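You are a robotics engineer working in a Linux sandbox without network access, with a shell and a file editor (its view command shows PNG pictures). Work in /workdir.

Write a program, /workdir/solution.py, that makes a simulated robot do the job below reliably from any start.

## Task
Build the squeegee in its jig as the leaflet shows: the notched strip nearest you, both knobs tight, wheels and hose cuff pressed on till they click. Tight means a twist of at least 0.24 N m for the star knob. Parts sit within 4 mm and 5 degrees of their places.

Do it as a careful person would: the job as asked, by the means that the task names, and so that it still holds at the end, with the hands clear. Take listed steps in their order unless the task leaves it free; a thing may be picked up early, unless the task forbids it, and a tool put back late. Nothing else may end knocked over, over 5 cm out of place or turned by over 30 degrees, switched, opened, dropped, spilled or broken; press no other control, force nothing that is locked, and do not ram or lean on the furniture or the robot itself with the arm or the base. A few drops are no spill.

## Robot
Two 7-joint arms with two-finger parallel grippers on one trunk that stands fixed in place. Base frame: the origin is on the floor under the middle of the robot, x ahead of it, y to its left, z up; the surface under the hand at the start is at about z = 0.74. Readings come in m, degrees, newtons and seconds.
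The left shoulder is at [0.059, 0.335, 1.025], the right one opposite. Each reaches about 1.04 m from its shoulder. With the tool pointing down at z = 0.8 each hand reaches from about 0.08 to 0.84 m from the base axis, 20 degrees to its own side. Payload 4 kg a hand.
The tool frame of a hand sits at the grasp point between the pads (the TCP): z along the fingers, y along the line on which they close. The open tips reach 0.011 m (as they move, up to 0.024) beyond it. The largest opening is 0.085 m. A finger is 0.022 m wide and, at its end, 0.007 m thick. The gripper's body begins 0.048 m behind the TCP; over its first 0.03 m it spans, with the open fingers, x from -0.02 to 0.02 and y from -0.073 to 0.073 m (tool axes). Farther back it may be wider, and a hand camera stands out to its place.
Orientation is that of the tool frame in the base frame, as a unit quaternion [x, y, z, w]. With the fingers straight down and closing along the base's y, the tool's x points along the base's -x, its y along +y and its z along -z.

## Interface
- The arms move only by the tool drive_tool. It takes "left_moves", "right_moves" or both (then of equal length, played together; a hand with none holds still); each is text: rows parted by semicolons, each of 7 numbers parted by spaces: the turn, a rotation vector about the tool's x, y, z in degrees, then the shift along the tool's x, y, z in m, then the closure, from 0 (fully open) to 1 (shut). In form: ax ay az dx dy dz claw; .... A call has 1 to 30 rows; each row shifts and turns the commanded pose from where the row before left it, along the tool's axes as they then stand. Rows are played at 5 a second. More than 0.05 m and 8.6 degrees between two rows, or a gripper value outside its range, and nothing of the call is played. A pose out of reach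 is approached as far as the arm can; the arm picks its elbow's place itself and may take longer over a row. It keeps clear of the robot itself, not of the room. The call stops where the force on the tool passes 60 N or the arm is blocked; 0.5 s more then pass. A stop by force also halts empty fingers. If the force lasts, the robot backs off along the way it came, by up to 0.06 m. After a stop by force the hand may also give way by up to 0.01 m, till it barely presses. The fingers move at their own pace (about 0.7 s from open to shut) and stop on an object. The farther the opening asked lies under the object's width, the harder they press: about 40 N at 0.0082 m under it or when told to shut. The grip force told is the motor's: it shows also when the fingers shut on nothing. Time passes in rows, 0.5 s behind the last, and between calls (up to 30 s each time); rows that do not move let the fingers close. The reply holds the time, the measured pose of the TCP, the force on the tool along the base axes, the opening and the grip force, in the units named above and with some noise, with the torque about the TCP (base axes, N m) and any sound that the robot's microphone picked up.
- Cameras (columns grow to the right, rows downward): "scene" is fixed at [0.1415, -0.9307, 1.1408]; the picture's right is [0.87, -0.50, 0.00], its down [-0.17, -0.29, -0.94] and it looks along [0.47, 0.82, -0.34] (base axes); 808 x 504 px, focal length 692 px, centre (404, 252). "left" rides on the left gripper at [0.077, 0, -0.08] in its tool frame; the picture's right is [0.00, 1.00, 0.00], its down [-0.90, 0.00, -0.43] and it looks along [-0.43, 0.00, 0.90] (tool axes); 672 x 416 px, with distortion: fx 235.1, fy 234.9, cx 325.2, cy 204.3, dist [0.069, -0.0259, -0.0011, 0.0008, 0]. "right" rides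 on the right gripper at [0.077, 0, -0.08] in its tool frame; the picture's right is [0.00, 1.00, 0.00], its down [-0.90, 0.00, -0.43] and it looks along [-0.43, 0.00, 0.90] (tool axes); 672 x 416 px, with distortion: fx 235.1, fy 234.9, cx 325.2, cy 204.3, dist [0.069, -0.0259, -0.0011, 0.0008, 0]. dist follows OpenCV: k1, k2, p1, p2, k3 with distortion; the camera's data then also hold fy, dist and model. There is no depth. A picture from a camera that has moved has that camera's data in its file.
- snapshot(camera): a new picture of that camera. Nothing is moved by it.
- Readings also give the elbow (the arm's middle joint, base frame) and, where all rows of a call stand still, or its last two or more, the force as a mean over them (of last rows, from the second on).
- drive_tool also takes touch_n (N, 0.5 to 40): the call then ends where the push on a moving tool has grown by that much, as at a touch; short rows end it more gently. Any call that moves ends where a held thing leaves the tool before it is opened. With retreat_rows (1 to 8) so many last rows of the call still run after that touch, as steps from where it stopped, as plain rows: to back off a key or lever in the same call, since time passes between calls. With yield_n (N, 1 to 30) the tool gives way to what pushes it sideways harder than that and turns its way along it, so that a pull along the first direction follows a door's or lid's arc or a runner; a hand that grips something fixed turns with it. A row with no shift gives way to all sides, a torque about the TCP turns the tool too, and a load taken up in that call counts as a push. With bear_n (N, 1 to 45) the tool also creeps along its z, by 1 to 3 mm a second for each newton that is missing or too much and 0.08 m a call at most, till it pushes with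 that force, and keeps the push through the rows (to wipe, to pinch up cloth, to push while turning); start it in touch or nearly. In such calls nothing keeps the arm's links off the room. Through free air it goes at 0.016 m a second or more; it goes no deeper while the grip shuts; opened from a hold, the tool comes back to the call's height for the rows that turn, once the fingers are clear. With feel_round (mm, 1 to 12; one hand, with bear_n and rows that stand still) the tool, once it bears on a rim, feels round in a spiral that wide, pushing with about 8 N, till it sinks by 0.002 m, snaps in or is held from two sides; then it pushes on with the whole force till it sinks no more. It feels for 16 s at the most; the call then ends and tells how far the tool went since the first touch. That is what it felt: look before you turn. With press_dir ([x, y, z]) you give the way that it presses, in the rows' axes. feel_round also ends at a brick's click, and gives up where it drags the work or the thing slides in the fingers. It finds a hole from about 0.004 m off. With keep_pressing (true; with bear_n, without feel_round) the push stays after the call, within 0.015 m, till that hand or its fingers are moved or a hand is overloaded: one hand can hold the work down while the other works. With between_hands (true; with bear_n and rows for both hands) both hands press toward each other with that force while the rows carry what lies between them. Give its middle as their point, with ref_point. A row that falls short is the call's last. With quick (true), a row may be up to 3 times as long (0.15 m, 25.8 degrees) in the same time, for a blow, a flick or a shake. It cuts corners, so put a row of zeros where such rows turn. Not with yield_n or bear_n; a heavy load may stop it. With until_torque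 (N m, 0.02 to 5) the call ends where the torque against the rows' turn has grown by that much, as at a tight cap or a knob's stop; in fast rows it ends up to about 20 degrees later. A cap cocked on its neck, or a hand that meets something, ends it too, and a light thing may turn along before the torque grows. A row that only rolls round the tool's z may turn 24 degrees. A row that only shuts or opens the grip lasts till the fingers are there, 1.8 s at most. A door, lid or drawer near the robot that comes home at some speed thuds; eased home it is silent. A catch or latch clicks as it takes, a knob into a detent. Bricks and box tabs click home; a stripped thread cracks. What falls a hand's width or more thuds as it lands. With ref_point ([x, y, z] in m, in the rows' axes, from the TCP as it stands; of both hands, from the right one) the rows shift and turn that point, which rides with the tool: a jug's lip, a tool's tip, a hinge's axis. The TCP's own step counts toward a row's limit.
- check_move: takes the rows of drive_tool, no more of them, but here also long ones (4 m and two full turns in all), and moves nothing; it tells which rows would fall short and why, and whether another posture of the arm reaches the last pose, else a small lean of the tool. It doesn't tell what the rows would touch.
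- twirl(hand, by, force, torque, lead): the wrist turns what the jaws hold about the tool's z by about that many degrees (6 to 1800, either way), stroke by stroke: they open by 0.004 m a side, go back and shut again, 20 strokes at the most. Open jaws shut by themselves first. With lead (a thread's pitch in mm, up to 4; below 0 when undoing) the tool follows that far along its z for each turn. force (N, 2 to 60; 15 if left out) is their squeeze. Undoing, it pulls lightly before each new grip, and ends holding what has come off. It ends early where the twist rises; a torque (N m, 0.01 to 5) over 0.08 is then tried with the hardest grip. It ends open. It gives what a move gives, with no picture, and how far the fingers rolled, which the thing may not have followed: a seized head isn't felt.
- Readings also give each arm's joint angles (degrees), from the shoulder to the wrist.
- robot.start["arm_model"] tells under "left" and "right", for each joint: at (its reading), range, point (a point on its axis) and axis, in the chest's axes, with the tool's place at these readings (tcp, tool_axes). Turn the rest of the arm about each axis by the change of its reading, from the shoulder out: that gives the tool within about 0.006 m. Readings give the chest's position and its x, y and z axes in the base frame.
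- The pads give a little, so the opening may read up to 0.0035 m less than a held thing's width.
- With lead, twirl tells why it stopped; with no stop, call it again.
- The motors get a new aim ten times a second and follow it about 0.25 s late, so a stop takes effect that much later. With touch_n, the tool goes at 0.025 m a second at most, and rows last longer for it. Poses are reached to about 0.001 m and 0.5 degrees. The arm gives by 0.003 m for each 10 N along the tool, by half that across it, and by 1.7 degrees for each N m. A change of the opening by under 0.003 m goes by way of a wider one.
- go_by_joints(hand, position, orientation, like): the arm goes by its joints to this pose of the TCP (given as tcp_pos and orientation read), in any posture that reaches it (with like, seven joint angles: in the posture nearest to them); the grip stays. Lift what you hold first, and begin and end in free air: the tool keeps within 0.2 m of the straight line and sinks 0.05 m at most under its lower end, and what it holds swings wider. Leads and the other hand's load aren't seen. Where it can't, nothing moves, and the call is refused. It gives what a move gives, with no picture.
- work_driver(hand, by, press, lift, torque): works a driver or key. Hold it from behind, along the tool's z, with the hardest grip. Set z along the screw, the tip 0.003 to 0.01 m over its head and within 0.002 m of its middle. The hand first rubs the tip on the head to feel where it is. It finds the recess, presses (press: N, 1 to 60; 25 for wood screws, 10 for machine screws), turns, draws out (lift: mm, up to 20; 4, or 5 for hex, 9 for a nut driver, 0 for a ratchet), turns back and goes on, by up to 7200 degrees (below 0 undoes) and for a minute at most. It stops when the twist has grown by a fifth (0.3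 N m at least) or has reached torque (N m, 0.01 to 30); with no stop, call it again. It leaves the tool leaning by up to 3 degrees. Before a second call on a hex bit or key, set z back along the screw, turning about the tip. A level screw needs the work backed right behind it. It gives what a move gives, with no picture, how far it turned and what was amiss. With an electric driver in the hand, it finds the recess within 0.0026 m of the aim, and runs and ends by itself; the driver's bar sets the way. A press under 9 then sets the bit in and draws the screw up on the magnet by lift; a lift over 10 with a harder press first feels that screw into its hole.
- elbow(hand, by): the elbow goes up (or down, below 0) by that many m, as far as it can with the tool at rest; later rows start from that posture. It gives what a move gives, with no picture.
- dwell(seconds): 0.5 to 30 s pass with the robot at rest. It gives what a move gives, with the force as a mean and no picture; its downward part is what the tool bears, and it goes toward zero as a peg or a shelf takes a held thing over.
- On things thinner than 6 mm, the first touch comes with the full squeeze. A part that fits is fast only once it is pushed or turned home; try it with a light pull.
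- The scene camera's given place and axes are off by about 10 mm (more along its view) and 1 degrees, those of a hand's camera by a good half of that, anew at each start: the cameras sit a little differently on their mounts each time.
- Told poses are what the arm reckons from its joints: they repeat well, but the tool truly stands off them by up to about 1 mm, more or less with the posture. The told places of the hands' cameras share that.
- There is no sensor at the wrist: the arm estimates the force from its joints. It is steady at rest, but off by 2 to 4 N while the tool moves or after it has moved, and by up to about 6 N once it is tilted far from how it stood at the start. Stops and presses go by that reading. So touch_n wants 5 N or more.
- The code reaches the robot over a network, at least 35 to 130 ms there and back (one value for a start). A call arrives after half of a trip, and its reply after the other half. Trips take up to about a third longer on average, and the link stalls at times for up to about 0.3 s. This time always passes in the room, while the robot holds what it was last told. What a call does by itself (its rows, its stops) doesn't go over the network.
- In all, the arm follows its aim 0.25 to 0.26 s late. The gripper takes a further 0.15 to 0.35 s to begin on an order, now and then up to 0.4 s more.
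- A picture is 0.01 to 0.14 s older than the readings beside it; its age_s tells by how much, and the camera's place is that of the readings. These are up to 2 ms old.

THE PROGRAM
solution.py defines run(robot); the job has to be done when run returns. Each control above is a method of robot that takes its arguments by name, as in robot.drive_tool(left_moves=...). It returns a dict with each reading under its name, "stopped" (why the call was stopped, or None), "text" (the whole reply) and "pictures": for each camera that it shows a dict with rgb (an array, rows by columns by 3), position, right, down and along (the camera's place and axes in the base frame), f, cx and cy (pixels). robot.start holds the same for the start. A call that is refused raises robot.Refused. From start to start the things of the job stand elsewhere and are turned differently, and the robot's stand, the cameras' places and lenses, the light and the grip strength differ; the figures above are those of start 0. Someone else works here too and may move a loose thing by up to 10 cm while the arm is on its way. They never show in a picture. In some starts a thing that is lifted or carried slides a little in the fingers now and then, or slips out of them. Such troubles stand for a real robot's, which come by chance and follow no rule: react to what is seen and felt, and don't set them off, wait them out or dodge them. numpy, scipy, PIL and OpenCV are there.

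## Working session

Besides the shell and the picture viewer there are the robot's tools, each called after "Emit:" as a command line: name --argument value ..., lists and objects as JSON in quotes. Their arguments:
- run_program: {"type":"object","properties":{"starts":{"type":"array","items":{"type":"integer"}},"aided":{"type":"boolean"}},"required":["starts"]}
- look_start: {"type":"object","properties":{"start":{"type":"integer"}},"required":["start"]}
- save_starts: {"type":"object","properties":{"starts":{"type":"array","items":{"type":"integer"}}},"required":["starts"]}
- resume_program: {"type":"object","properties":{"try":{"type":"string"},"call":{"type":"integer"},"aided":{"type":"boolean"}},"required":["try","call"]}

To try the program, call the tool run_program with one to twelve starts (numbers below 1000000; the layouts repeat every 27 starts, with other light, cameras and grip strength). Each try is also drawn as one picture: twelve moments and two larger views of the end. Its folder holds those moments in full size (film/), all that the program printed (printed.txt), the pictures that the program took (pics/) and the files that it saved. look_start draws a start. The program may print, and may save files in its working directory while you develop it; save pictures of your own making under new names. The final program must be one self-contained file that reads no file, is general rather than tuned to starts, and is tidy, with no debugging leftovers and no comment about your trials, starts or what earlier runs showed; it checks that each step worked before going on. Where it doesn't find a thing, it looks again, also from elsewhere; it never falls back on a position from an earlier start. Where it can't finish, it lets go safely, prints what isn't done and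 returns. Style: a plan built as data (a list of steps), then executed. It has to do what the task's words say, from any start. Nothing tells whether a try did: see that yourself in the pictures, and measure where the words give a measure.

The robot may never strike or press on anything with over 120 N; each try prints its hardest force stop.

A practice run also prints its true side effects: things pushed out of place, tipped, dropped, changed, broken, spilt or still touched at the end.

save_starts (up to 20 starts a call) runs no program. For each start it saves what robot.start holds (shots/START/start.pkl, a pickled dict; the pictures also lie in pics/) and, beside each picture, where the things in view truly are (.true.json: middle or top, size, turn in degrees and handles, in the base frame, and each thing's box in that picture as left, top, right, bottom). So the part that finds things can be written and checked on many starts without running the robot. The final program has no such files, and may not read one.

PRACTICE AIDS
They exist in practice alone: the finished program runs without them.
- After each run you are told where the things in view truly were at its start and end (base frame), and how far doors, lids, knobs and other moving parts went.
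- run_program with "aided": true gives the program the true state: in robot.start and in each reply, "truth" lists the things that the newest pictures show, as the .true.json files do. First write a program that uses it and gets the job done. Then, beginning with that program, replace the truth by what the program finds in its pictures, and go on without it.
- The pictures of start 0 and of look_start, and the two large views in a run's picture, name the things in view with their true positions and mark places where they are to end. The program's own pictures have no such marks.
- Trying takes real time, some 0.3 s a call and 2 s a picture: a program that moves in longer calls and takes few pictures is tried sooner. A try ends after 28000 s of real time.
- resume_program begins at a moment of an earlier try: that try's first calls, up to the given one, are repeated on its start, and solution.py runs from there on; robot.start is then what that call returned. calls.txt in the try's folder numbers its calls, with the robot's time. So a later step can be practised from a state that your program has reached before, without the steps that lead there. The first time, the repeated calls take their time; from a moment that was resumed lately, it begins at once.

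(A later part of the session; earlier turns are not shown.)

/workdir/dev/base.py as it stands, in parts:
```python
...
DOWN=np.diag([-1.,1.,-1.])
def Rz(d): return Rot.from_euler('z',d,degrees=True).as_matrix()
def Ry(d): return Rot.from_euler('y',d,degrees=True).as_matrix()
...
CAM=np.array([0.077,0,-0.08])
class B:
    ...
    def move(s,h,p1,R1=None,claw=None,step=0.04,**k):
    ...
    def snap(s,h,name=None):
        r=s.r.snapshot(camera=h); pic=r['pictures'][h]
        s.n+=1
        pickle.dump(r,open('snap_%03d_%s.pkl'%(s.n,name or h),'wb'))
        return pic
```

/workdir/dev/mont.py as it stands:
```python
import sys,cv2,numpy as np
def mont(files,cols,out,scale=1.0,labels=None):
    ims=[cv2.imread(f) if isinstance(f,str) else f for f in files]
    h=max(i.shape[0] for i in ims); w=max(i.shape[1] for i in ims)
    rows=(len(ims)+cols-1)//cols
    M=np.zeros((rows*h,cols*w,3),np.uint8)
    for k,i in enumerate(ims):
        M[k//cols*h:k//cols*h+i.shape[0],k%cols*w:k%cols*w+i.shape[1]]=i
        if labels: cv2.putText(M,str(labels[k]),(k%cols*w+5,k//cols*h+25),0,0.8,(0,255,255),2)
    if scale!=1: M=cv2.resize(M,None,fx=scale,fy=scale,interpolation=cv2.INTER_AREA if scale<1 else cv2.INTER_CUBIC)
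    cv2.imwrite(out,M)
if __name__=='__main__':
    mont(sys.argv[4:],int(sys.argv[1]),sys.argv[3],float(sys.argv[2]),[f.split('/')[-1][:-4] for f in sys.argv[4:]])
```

View /workdir/dev/m.png

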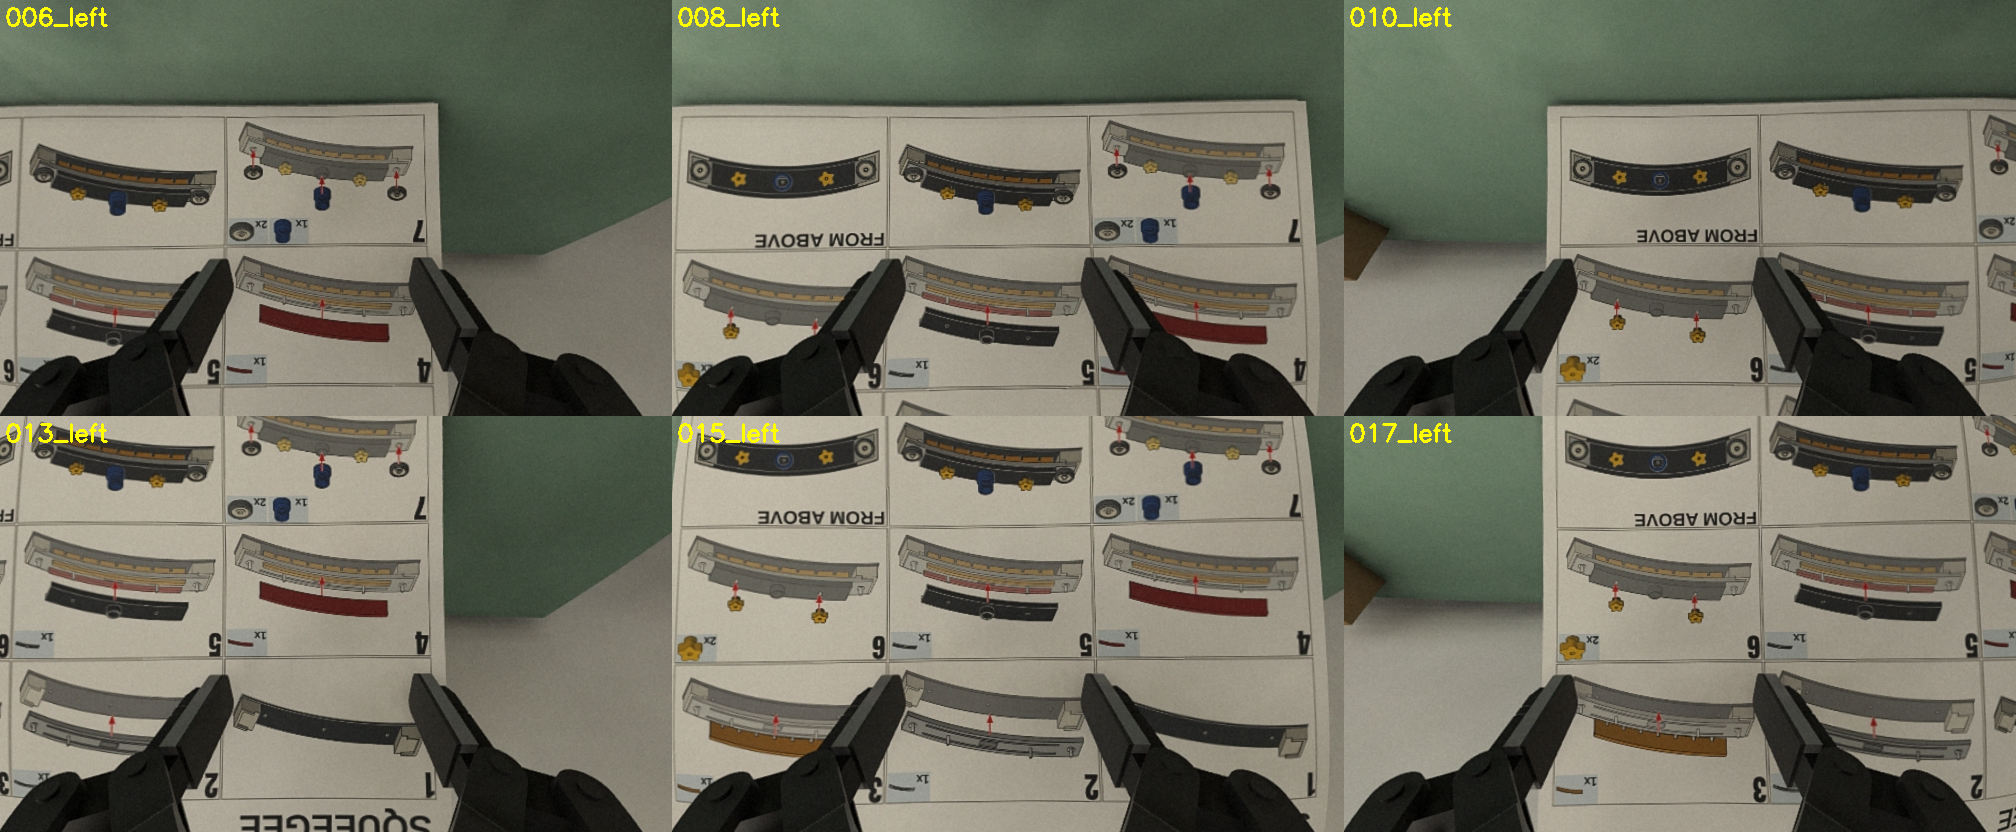

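```bash
cd /workdir; python3 -c "
import cv2,numpy as np
a=cv2.imread('runs/004_start1/pics/015_left.png')[::-1,::-1]
b=cv2.imread('runs/004_start1/pics/008_left.png')[::-1,::-1]
im=np.vstack([a[20:330,20:670],b[165:310,20:670]])
im=cv2.resize(im,None,fx=2.6,fy=2.6,interpolation=cv2.INTER_CUBIC)
im=np.clip(im*1.5,0,255).astype(np.uint8)
cv2.imwrite('dev/m.png',im)"
cat > dev/e2.py <<'E'
def run(robot):
    b=B(robot)
    b.move('right',[0.5,-0.4,1.0])
    h='left'
    def view(h,tgt,d,yaw=0,pitch=0,name=None):
        R=Rz(yaw)@Ry(pitch)@DOWN
        look=R@np.array([-0.43,0,0.9])
        b.move(h,np.array(tgt)-look*d-R@CAM,R); b.snap(h,name)
    for y in (-0.12,-0.04,0.04,0.12,0.22):
        view(h,[0.52,y,0.76],0.18,0,25)
    for y in (0.22,0.05,-0.12):
        view(h,[0.55,y,0.76],0.16,0,-15)
    view(h,[0.52,0.36,0.76],0.18,0,25)
    view(h,[0.53,0.49,0.76],0.18,0,25)
    view(h,[0.672,0.136,0.76],0.16,0,0)
    b.move(h,[0.45,0.35,1.0],DOWN)
    h='right'
    view(h,[0.537,-0.239,0.76],0.18,0,25)
    view(h,[0.452,-0.363,0.75],0.13,0,0)
    view(h,[0.577,-0.411,0.75],0.14,0,0)
E
cat dev/base.py dev/e2.py > solution.py
```

```text
(no output)
```

View /workdir/dev/m.png

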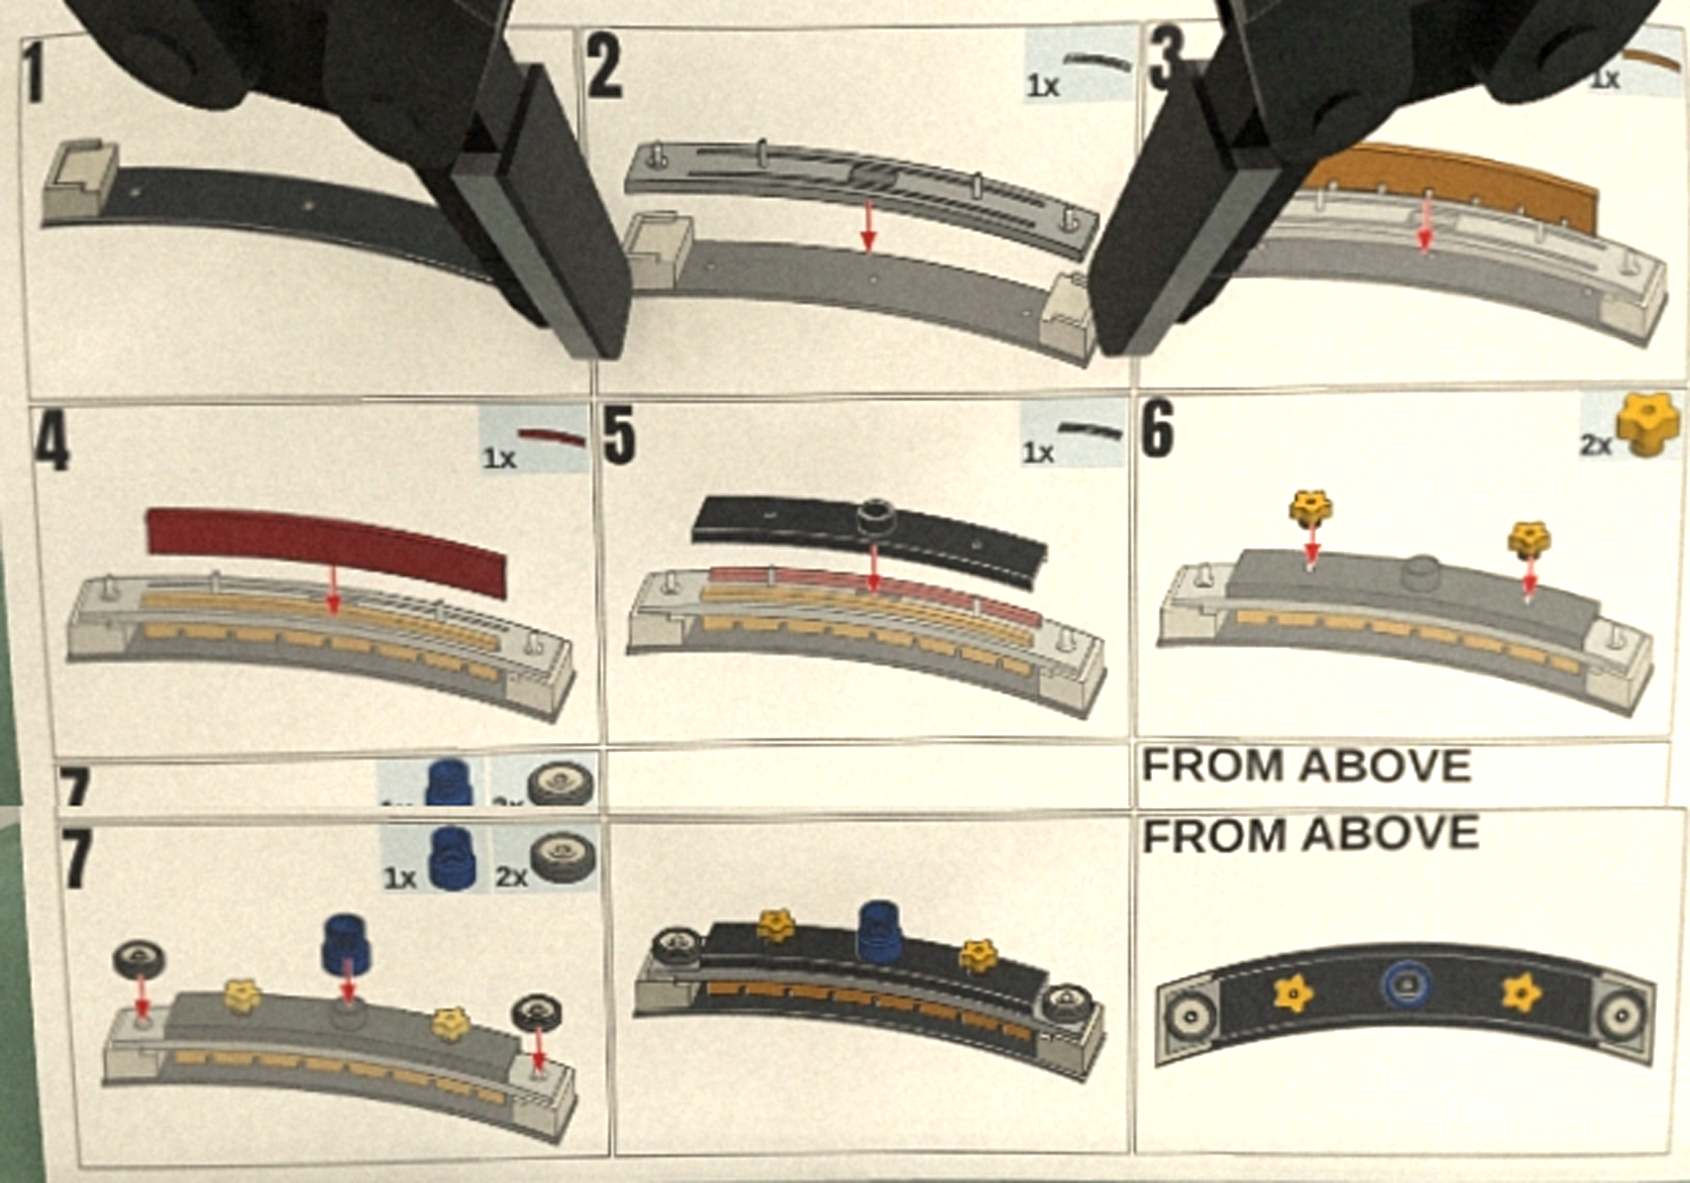

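Emit:
run_program --starts '[1]' --aided true

```text
start 1: the program ran to its end; ended at 35 s after 30 calls; force stops 0; side effects: none; picture: runs/005_start1/film.png
truly, at the start (base frame, m): squeegee frame middle [0.464, 0.053, 0.758], turned -74.0 degrees; notched rubber strip middle [0.535, 0.493, 0.761], turned 157.0 degrees; plain rubber strip middle [0.521, 0.367, 0.767], turned -3.0 degrees; squeegee cover middle [0.537, -0.239, 0.755], turned 175.0 degrees; star knob middle [0.577, -0.411, 0.751], turned 120.0 degrees; star knob middle [0.814, -0.373, 0.751], turned -10.0 degrees; bumper wheel middle [0.74, -0.229, 0.747], turned 105.0 degrees; bumper wheel middle [0.452, -0.363, 0.747], turned -106.0 degrees; hose cuff middle [0.672, 0.136, 0.762], turned 56.0 degrees; strip rack middle [0.52, 0.343, 0.752], turned -3.0 degrees; leaflet middle [0.857, 0.14, 0.873], turned -86.0 degrees
truly, at the end (base frame, m): squeegee frame middle [0.464, 0.053, 0.758], turned -74.0 degrees; notched rubber strip middle [0.535, 0.493, 0.761], turned 157.0 degrees; plain rubber strip middle [0.521, 0.367, 0.767], turned -3.0 degrees; squeegee cover middle [0.537, -0.239, 0.755], turned 175.0 degrees; star knob middle [0.577, -0.411, 0.751], turned 120.0 degrees; star knob middle [0.814, -0.373, 0.751], turned -10.0 degrees; bumper wheel middle [0.74, -0.229, 0.747], turned 105.0 degrees; bumper wheel middle [0.452, -0.363, 0.747], turned -106.0 degrees; hose cuff middle [0.672, 0.136, 0.762], turned 56.0 degrees; strip rack middle [0.52, 0.343, 0.752], turned -3.0 degrees; star knobs carton middle [0.945, -0.43, 0.775], turned -86.0 degrees
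6  0.2292  0.0003] t 2.0 F [-2.6, 1.8, 1.8] J [-37.1, 26.7, -42.1, 88.0, 18.1, 72.4, 172.6]
move left [ 0.5543 -0.12    0.8345] err [-6.8922 43.9    22.0137] [ 0.1366 -3.5707 -0.087 ] t 5.2 F [-1.8, 2.0, 0.0] J [32.9, 79.3, -32.8, 5.2, 18.9, 113.3, 140.7]
move left [ 0.5543 -0.04    0.8345] err [ 0.2078 -0.1     0.4137] [ 0.2238 -0.0419  0.0496] t 6.3 F [-3.2, 1.6, -1.2] J [28.1, 79.8, -33.4, 10.3, 17.9, 112.0, 143.1]
move left [0.5543 0.04   0.8345] err [-0.7922 -0.1    -0.2863] [-0.2237  0.1819 -0.0496] t 7.7 F [-1.2, 1.0, 0.3] J [16.1, 69.9, -34.1, 37.3, 17.8, 99.2, 143.9]
move left [0.5543 0.12   0.8345] err [ 0.9078 -1.      0.2137] [-0.2484 -0.0666  0.0622] t 9.8 F [-2.3, 1.2, 0.5] J [7.1, 65.1, -34.2, 49.6, 18.9, 93.8, 148.0]
move left [0.5543 0.22   0.8345] err [-0.2922  0.8    -0.6863] [-0.1366 -0.0666  0.087 ] t 11.3 F [-1.9, 1.4, -0.5] J [-3.6, 61.5, -34.0, 58.7, 21.0, 90.5, 154.8]
move left [0.5414 0.22   0.8239] err [0.2438 0.4    0.9584] [ 0.1823  0.1816 -0.3706] t 13.9 F [2.3, -0.7, 0.8] J [-11.7, 40.3, -39.8, 109.3, 56.0, 35.4, 115.6]
move left [0.5414 0.05   0.8239] err [ 0.0438 -0.3    -1.1416] [-0.0987 -0.0605  0.1286] t 15.6 F [2.6, 1.4, 2.1] J [12.0, 46.7, -38.0, 94.7, 54.1, 46.1, 103.4]
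move left [ 0.5414 -0.12    0.8239] err [-1.1562  0.1    -0.4416] [ 0.0299 -0.0605  0.2273] t 17.5 F [2.8, 1.7, 1.3] J [31.5, 57.8, -37.2, 67.8, 50.6, 60.6, 103.1]
move left [0.5543 0.36   0.8345] err [-1.3922  0.1     1.0137] [ 0.6092 -0.0419 -0.0998] t 20.9 F [-1.5, 0.8, -1.4] J [-21.4, 63.6, -46.2, 61.4, 34.1, 93.9, 160.3]
move left [0.5643 0.49   0.8345] err [0.5078 0.2    0.6137] [-0.199   0.07   -0.1615] t 22.4 F [-1.5, 0.4, -1.2] J [-29.0, 66.8, -44.5, 51.2, 39.7, 99.6, 174.5]
move left [0.6802 0.136  0.824 ] err [-0.7  0.6 -0.2] [-0.3438 -0.2292 -0.1146] t 25.9 F [0.5, 0.7, -2.2] J [1.9, 64.8, -45.1, 52.7, 41.8, 75.5, 142.3]
move left [0.45 0.35 1.  ] err [ 1.8  1.  -0.5] [-0.2292  0.1146  0.3438] t 29.2 F [0.8, 1.3, -0.5] J [-47.8, 27.2, -65.4, 97.5, 26.0, 72.5, 157.0]
move right [ 0.5713 -0.239   0.8345] err [-0.3922  0.5     0.1137] [-0.0496  0.1819  0.2237] t 31.2 F [-2.4, 1.6, 2.7] J [-4.4, 63.4, -33.7, 53.6, 21.7, 93.7, 157.2]
move right [ 0.4731 -0.363   0.787 ] err [ 0.5 -0.8  0.4] [ 0.1146 -0.2292  0.    ] t 33.0 F [-1.3, 2.3, 1.3] J [-28.8, 42.3, -35.6, 111.1, 38.8, 38.9, 149.0]
move right [ 0.5938 -0.411   0.796 ] err [ 1.5  0.5 -1.6] [-0.1146  0.1146  0.    ] t 34.7 F [-2.9, 1.8, 2.2] J [-29.0, 53.3, -37.5, 83.8, 36.3, 55.5, 161.7]
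```

```bash
cd /workdir; F=($(ls runs/005_start1/pics/*.png | grep -v 000_)); python3 dev/mont.py 2 1.4 dev/m.png ${F[1]} ${F[3]} ${F[4]} ${F[5]} ${F[6]} ${F[7]};  python3 dev/mont.py 2 1.4 dev/m1.png ${F[8]} ${F[9]} ${F[10]} ${F[11]} ${F[12]} ${F[13]}
```

```text
(no output)
```

View /workdir/dev/m.png

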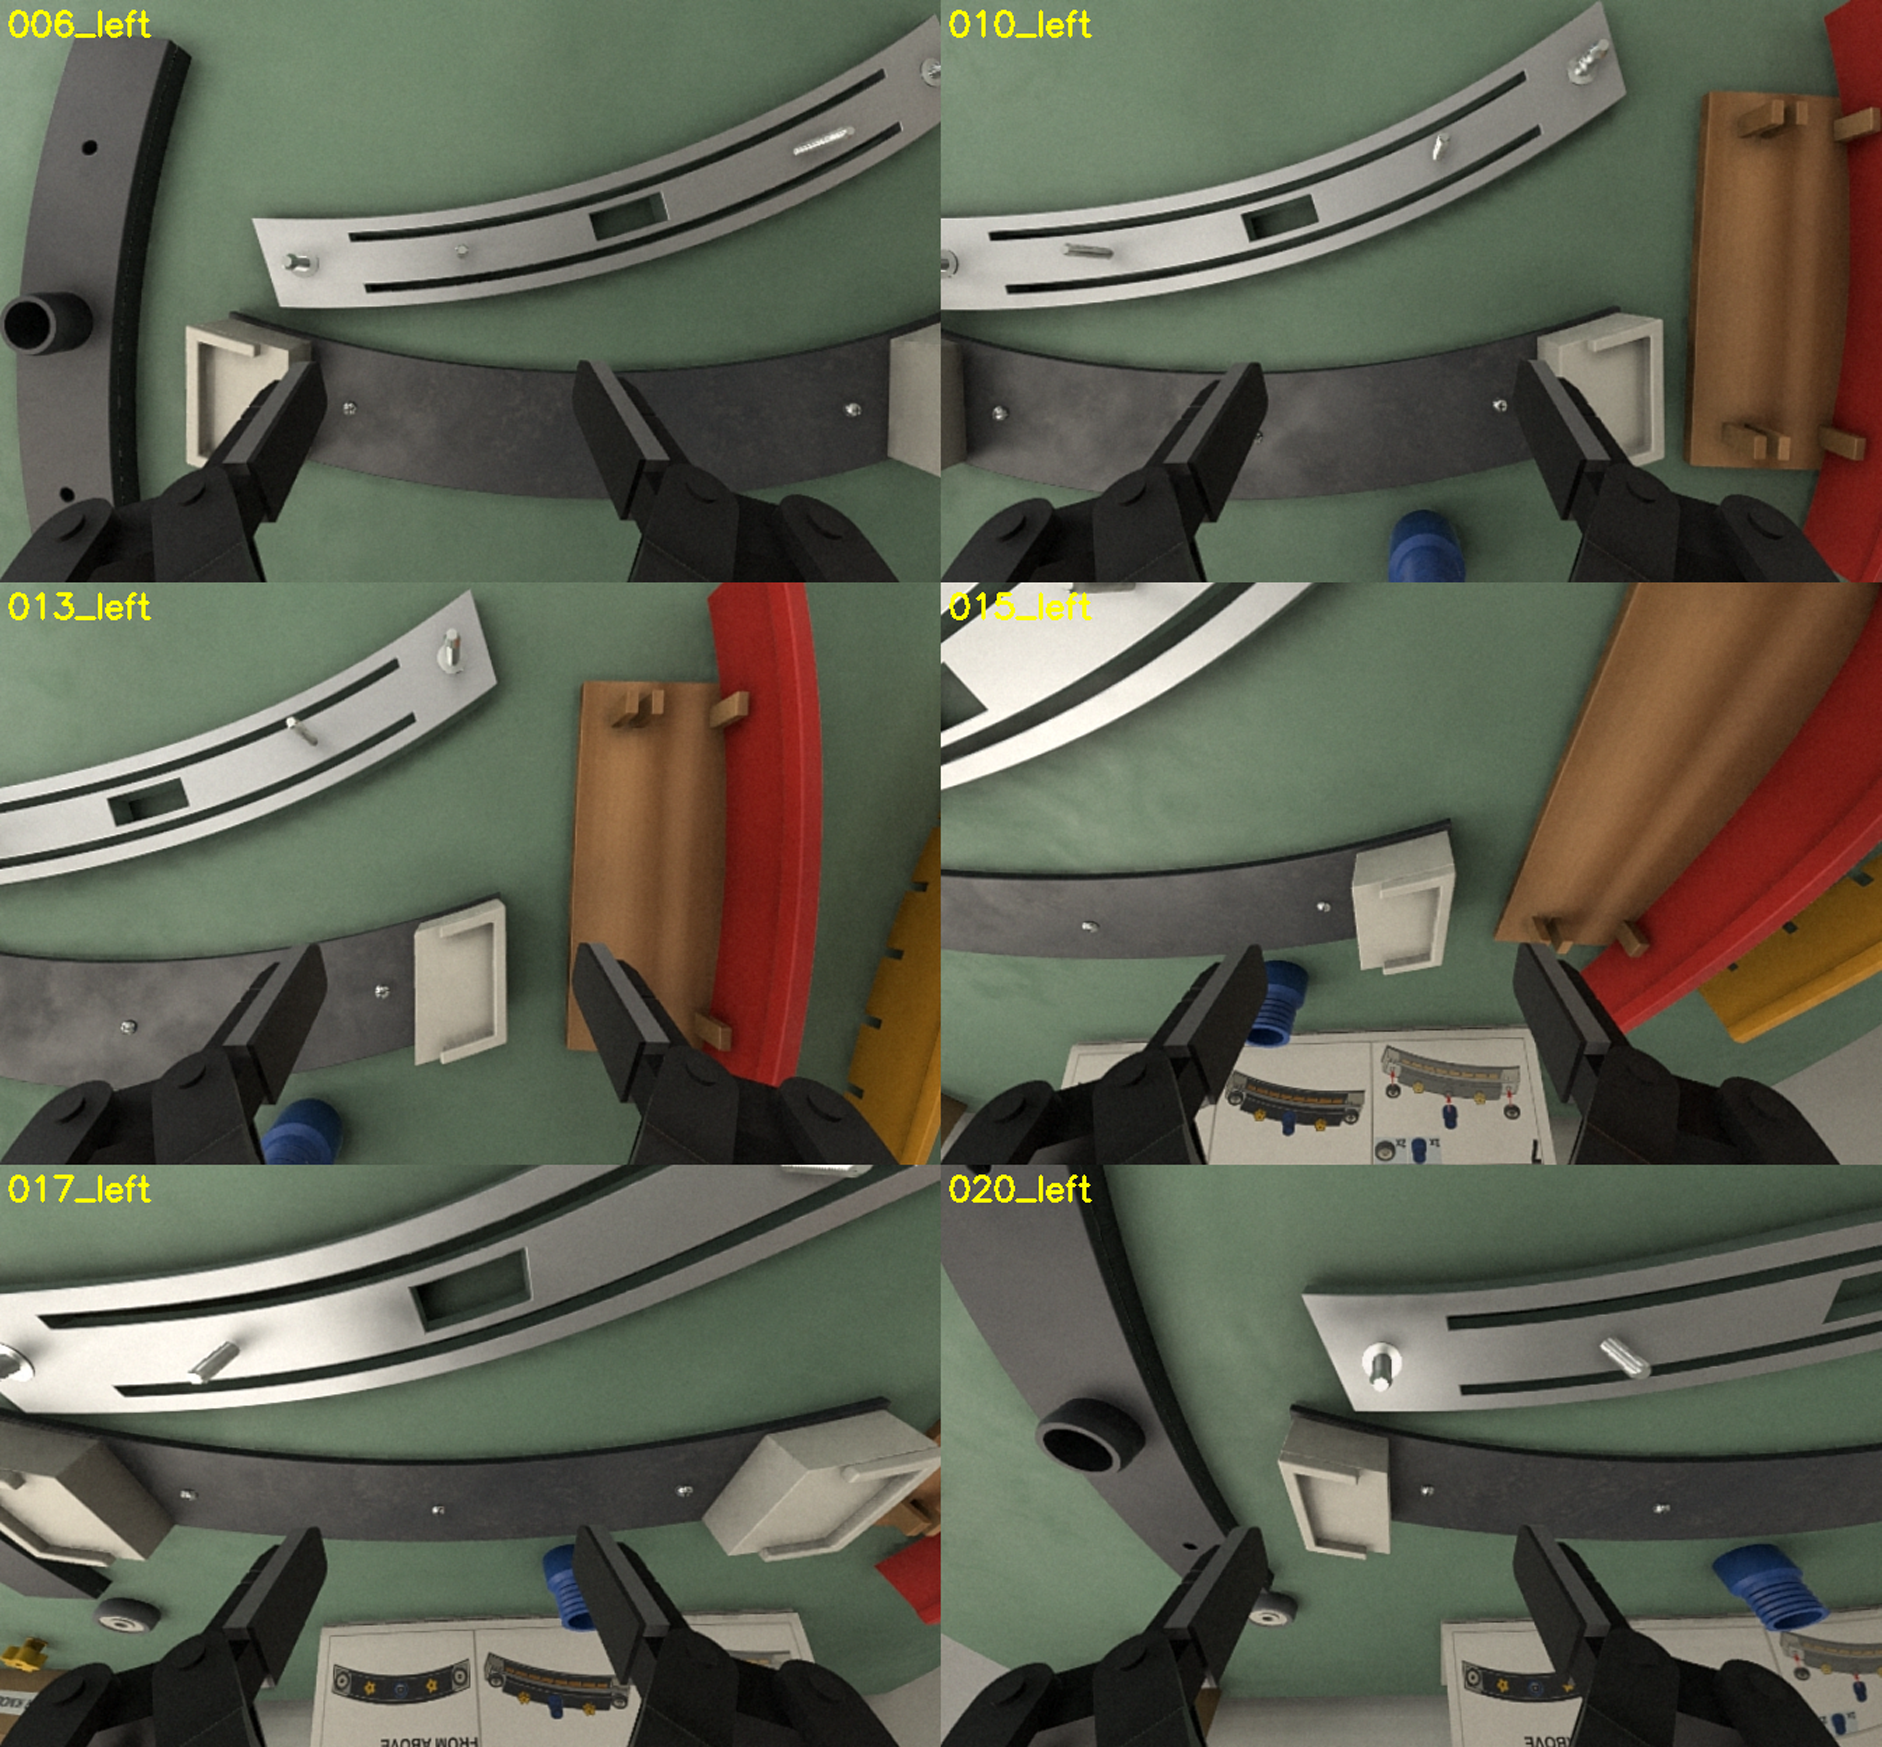

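View /workdir/dev/m1.png

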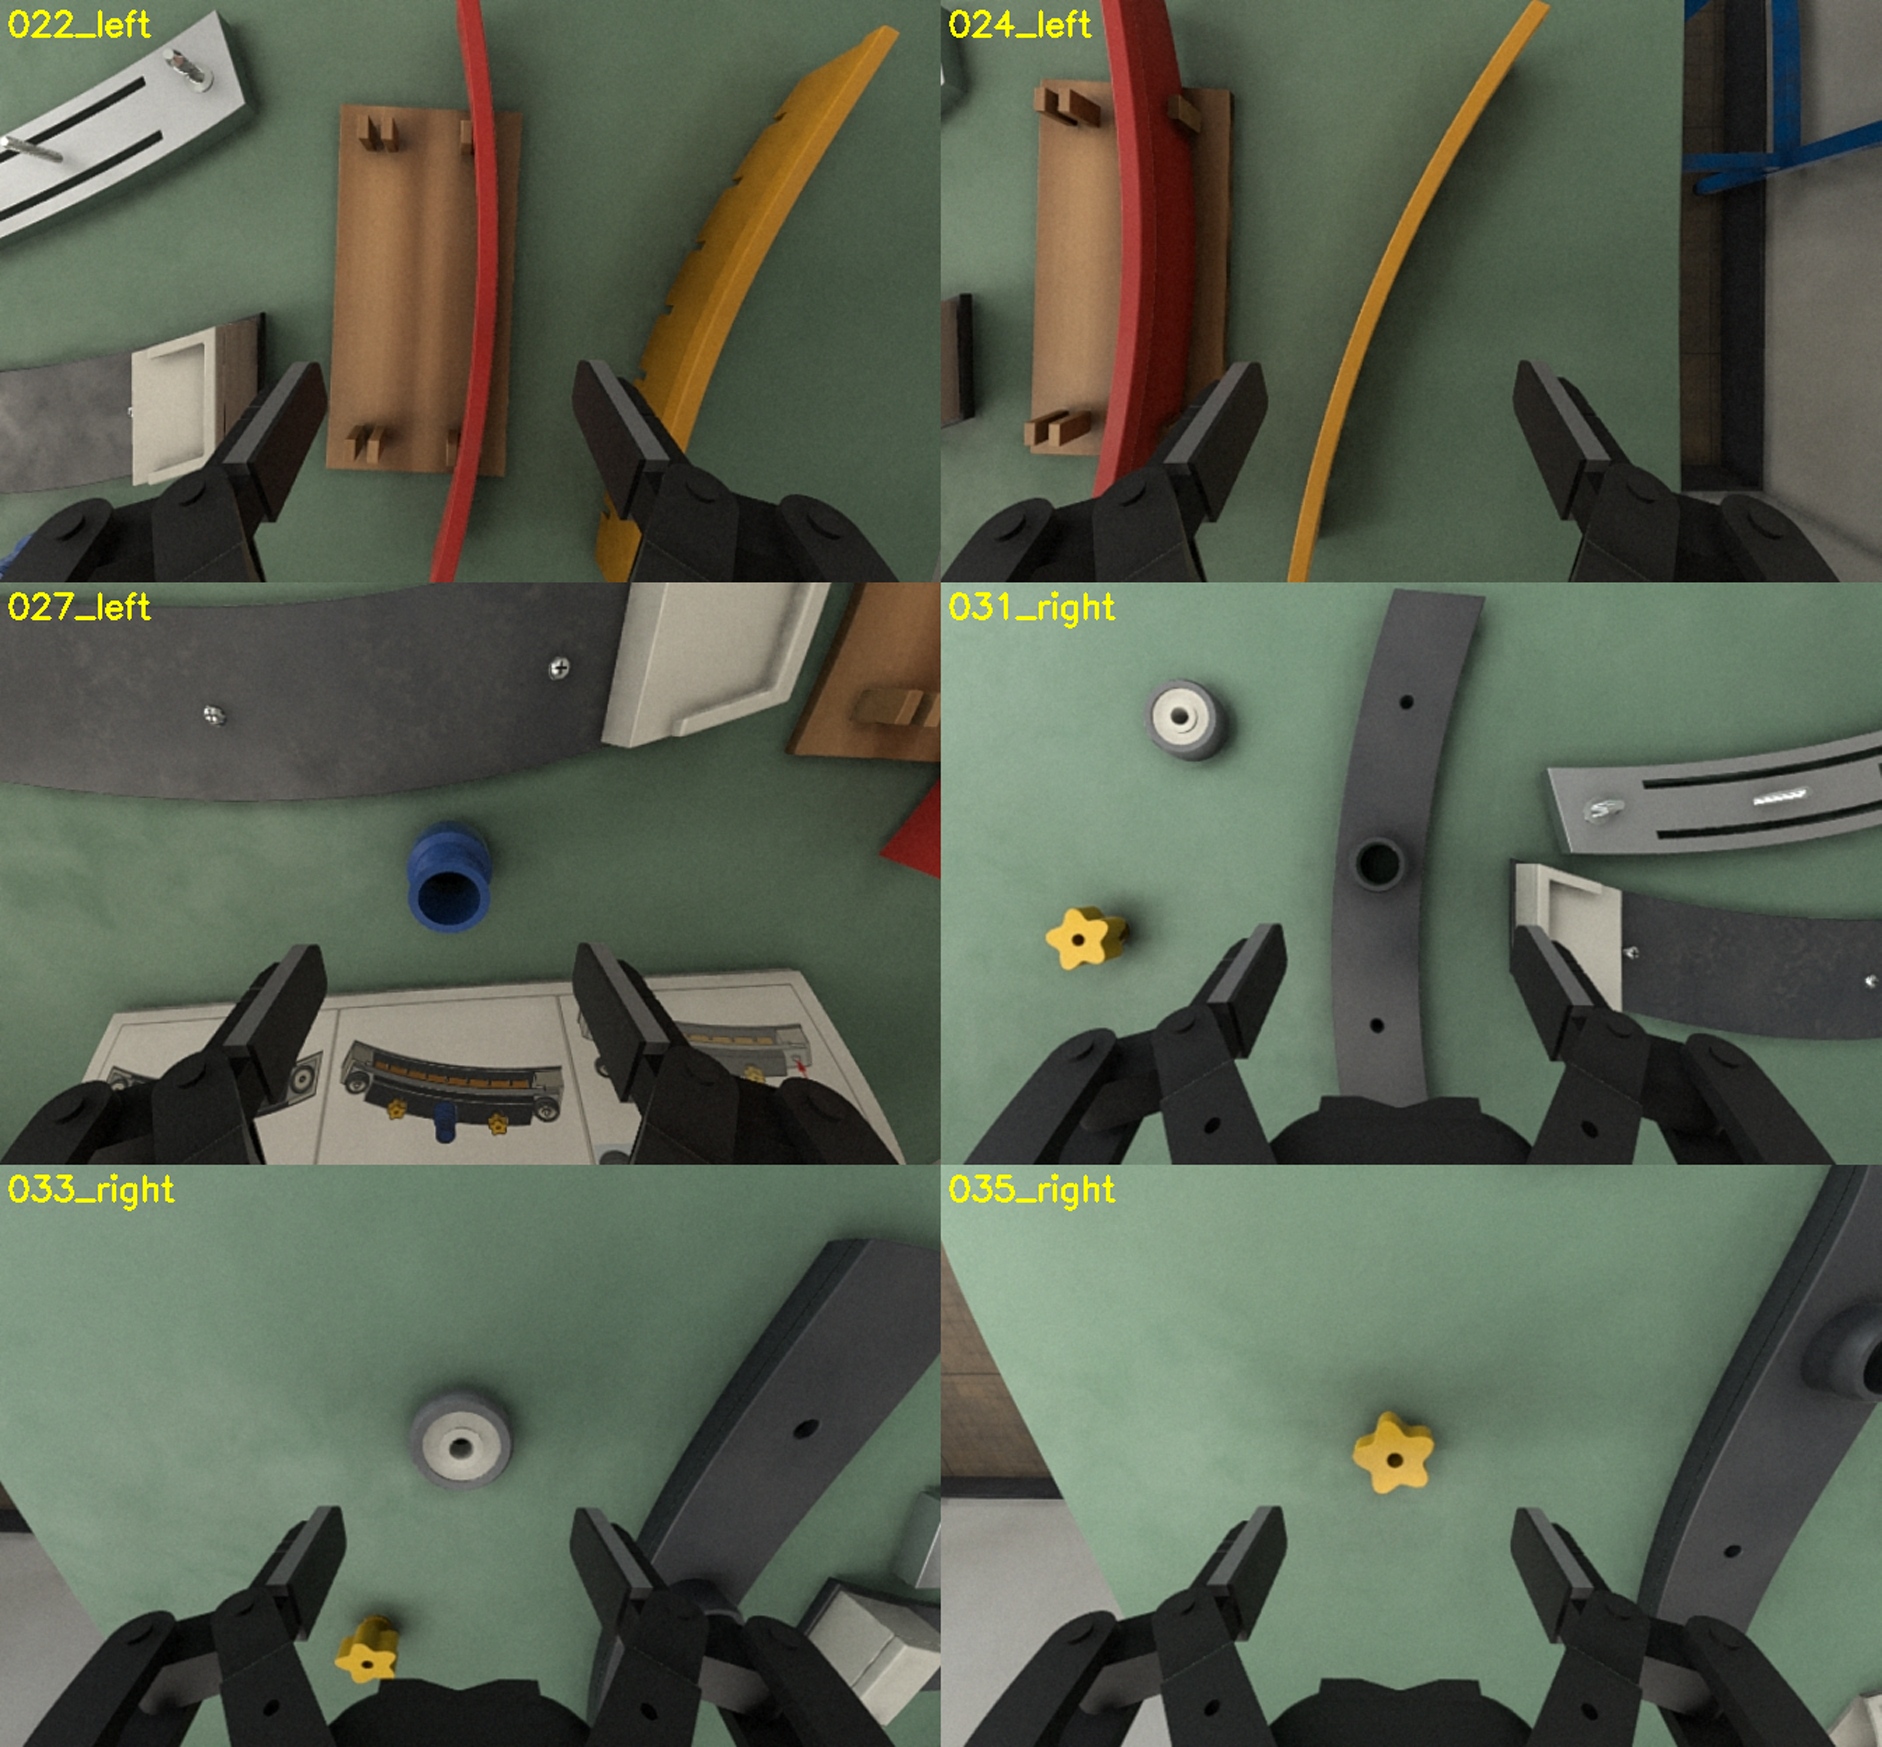

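```bash
cd /workdir; cat > dev/cams.py <<'E'
import pickle,numpy as np
from scipy.spatial.transform import Rotation as Rot
np.set_printoptions(precision=3,suppress=True,linewidth=200)
for s in list(range(0,12))+[27,28]:
    st=pickle.load(open(f'shots/{s}/start.pkl','rb'))
    o=str(s)
    for h in ('left','right'):
        p=st['pictures'][h]; R=Rot.from_quat(st[h+'_orientation']).as_matrix()
        o+=f" | {R.T@(p['position']-st[h+'_tcp_pos'])} {R.T@p['along']} f{p['f']} {p['cx']},{p['cy']} {p['dist'][:2]} {p['rgb'].shape[:2]}"
    print(o, st['chest position'], st['pictures']['scene']['f'])
E
python3 dev/cams.py; python3 -c "
import sys; sys.path.insert(0,'dev')
from mont import mont
r=[2,5,8,11,13,17,19,23,25]
mont([f'shots/{s}/pics/000_left.png' for s in r],3,f'dev/m.png',0.85,list(r))
"
```

```text
0 | [ 0.077  0.    -0.08 ] [-0.431 -0.001  0.902] f235.1 325.2,204.3 [ 0.069 -0.026] (416, 672) | [ 0.077 -0.    -0.081] [-0.431  0.     0.902] f235.1 325.2,204.3 [ 0.069 -0.026] (416, 672) [-0.0, -0.0001, 1.0248] 692.4
1 | [ 0.077  0.001 -0.08 ] [-0.43  -0.     0.903] f235.1 325.2,204.3 [ 0.069 -0.026] (416, 672) | [ 0.077  0.    -0.081] [-0.43  -0.001  0.903] f235.1 325.2,204.3 [ 0.069 -0.026] (416, 672) [0.0002, 0.0002, 1.0247] 664.1
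2 | [ 0.077 -0.    -0.08 ] [-0.43   0.001  0.903] f235.1 325.2,204.3 [ 0.069 -0.026] (416, 672) | [ 0.077  0.    -0.08 ] [-0.43   0.     0.903] f235.1 325.2,204.3 [ 0.069 -0.026] (416, 672) [-0.0002, -0.0001, 1.0248] 692.4
3 | [ 0.077  0.001 -0.08 ] [-0.429 -0.001  0.903] f235.1 325.2,204.3 [ 0.069 -0.026] (416, 672) | [ 0.077  0.    -0.081] [-0.429 -0.001  0.904] f235.1 325.2,204.3 [ 0.069 -0.026] (416, 672) [0.0, -0.0001, 1.0247] 692.4
4 | [ 0.077 -0.    -0.08 ] [-0.43   0.001  0.903] f235.1 325.2,204.3 [ 0.069 -0.026] (416, 672) | [ 0.077 -0.    -0.081] [-0.43   0.001  0.903] f235.1 325.2,204.3 [ 0.069 -0.026] (416, 672) [0.0001, -0.0001, 1.0248] 692.4
5 | [ 0.077  0.    -0.08 ] [-0.431 -0.001  0.902] f235.1 325.2,204.3 [ 0.069 -0.026] (416, 672) | [ 0.077 -0.    -0.081] [-0.431 -0.002  0.903] f235.1 325.2,204.3 [ 0.069 -0.026] (416, 672) [0.0002, -0.0, 1.0247] 551.3
6 | [ 0.076  0.    -0.08 ] [-0.43  -0.     0.903] f235.1 325.2,204.3 [ 0.069 -0.026] (416, 672) | [ 0.077 -0.    -0.081] [-0.431 -0.     0.903] f235.1 325.2,204.3 [ 0.069 -0.026] (416, 672) [0.0, 0.0002, 1.0248] 655.3
7 | [ 0.077  0.001 -0.08 ] [-0.43  -0.     0.903] f235.1 325.2,204.3 [ 0.069 -0.026] (416, 672) | [ 0.077 -0.    -0.08 ] [-0.43  -0.     0.903] f235.1 325.2,204.3 [ 0.069 -0.026] (416, 672) [0.0, 0.0, 1.0248] 692.4
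8 | [ 0.077  0.    -0.08 ] [-0.429  0.001  0.903] f235.1 325.2,204.3 [ 0.069 -0.026] (416, 672) | [ 0.077 -0.    -0.08 ] [-0.43  -0.     0.903] f235.1 325.2,204.3 [ 0.069 -0.026] (416, 672) [0.0, 0.0, 1.0246] 674.2
9 | [ 0.077 -0.001 -0.08 ] [-0.431 -0.001  0.902] f235.1 325.2,204.3 [ 0.069 -0.026] (416, 672) | [ 0.075 -0.    -0.078] [-0.431 -0.002  0.902] f235.1 325.2,204.3 [ 0.069 -0.026] (416, 672) [-0.0, 0.0001, 1.0249] 692.4
10 | [ 0.077  0.    -0.08 ] [-0.431  0.001  0.902] f235.1 325.2,204.3 [ 0.069 -0.026] (416, 672) | [ 0.077  0.    -0.08 ] [-0.43   0.001  0.903] f235.1 325.2,204.3 [ 0.069 -0.026] (416, 672) [-0.0, -0.0001, 1.0247] 642.8
11 | [ 0.077  0.001 -0.08 ] [-0.431 -0.001  0.902] f235.1 325.2,204.3 [ 0.069 -0.026] (416, 672) | [ 0.077 -0.    -0.081] [-0.431  0.     0.902] f235.1 325.2,204.3 [ 0.069 -0.026] (416, 672) [0.0002, -0.0002, 1.0247] 574.6
27 | [ 0.077  0.001 -0.08 ] [-0.431 -0.     0.902] f235.1 325.2,204.3 [ 0.069 -0.026] (416, 672) | [ 0.077 -0.    -0.081] [-0.431  0.001  0.902] f235.1 325.2,204.3 [ 0.069 -0.026] (416, 672) [-0.0002, 0.0001, 1.0248] 654.9
28 | [ 0.077  0.    -0.08 ] [-0.429  0.     0.903] f235.1 325.2,204.3 [ 0.069 -0.026] (416, 672) | [ 0.077  0.    -0.08 ] [-0.43   0.     0.903] f235.1 325.2,204.3 [ 0.069 -0.026] (416, 672) [-0.0002, 0.0001, 1.025] 692.4
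```

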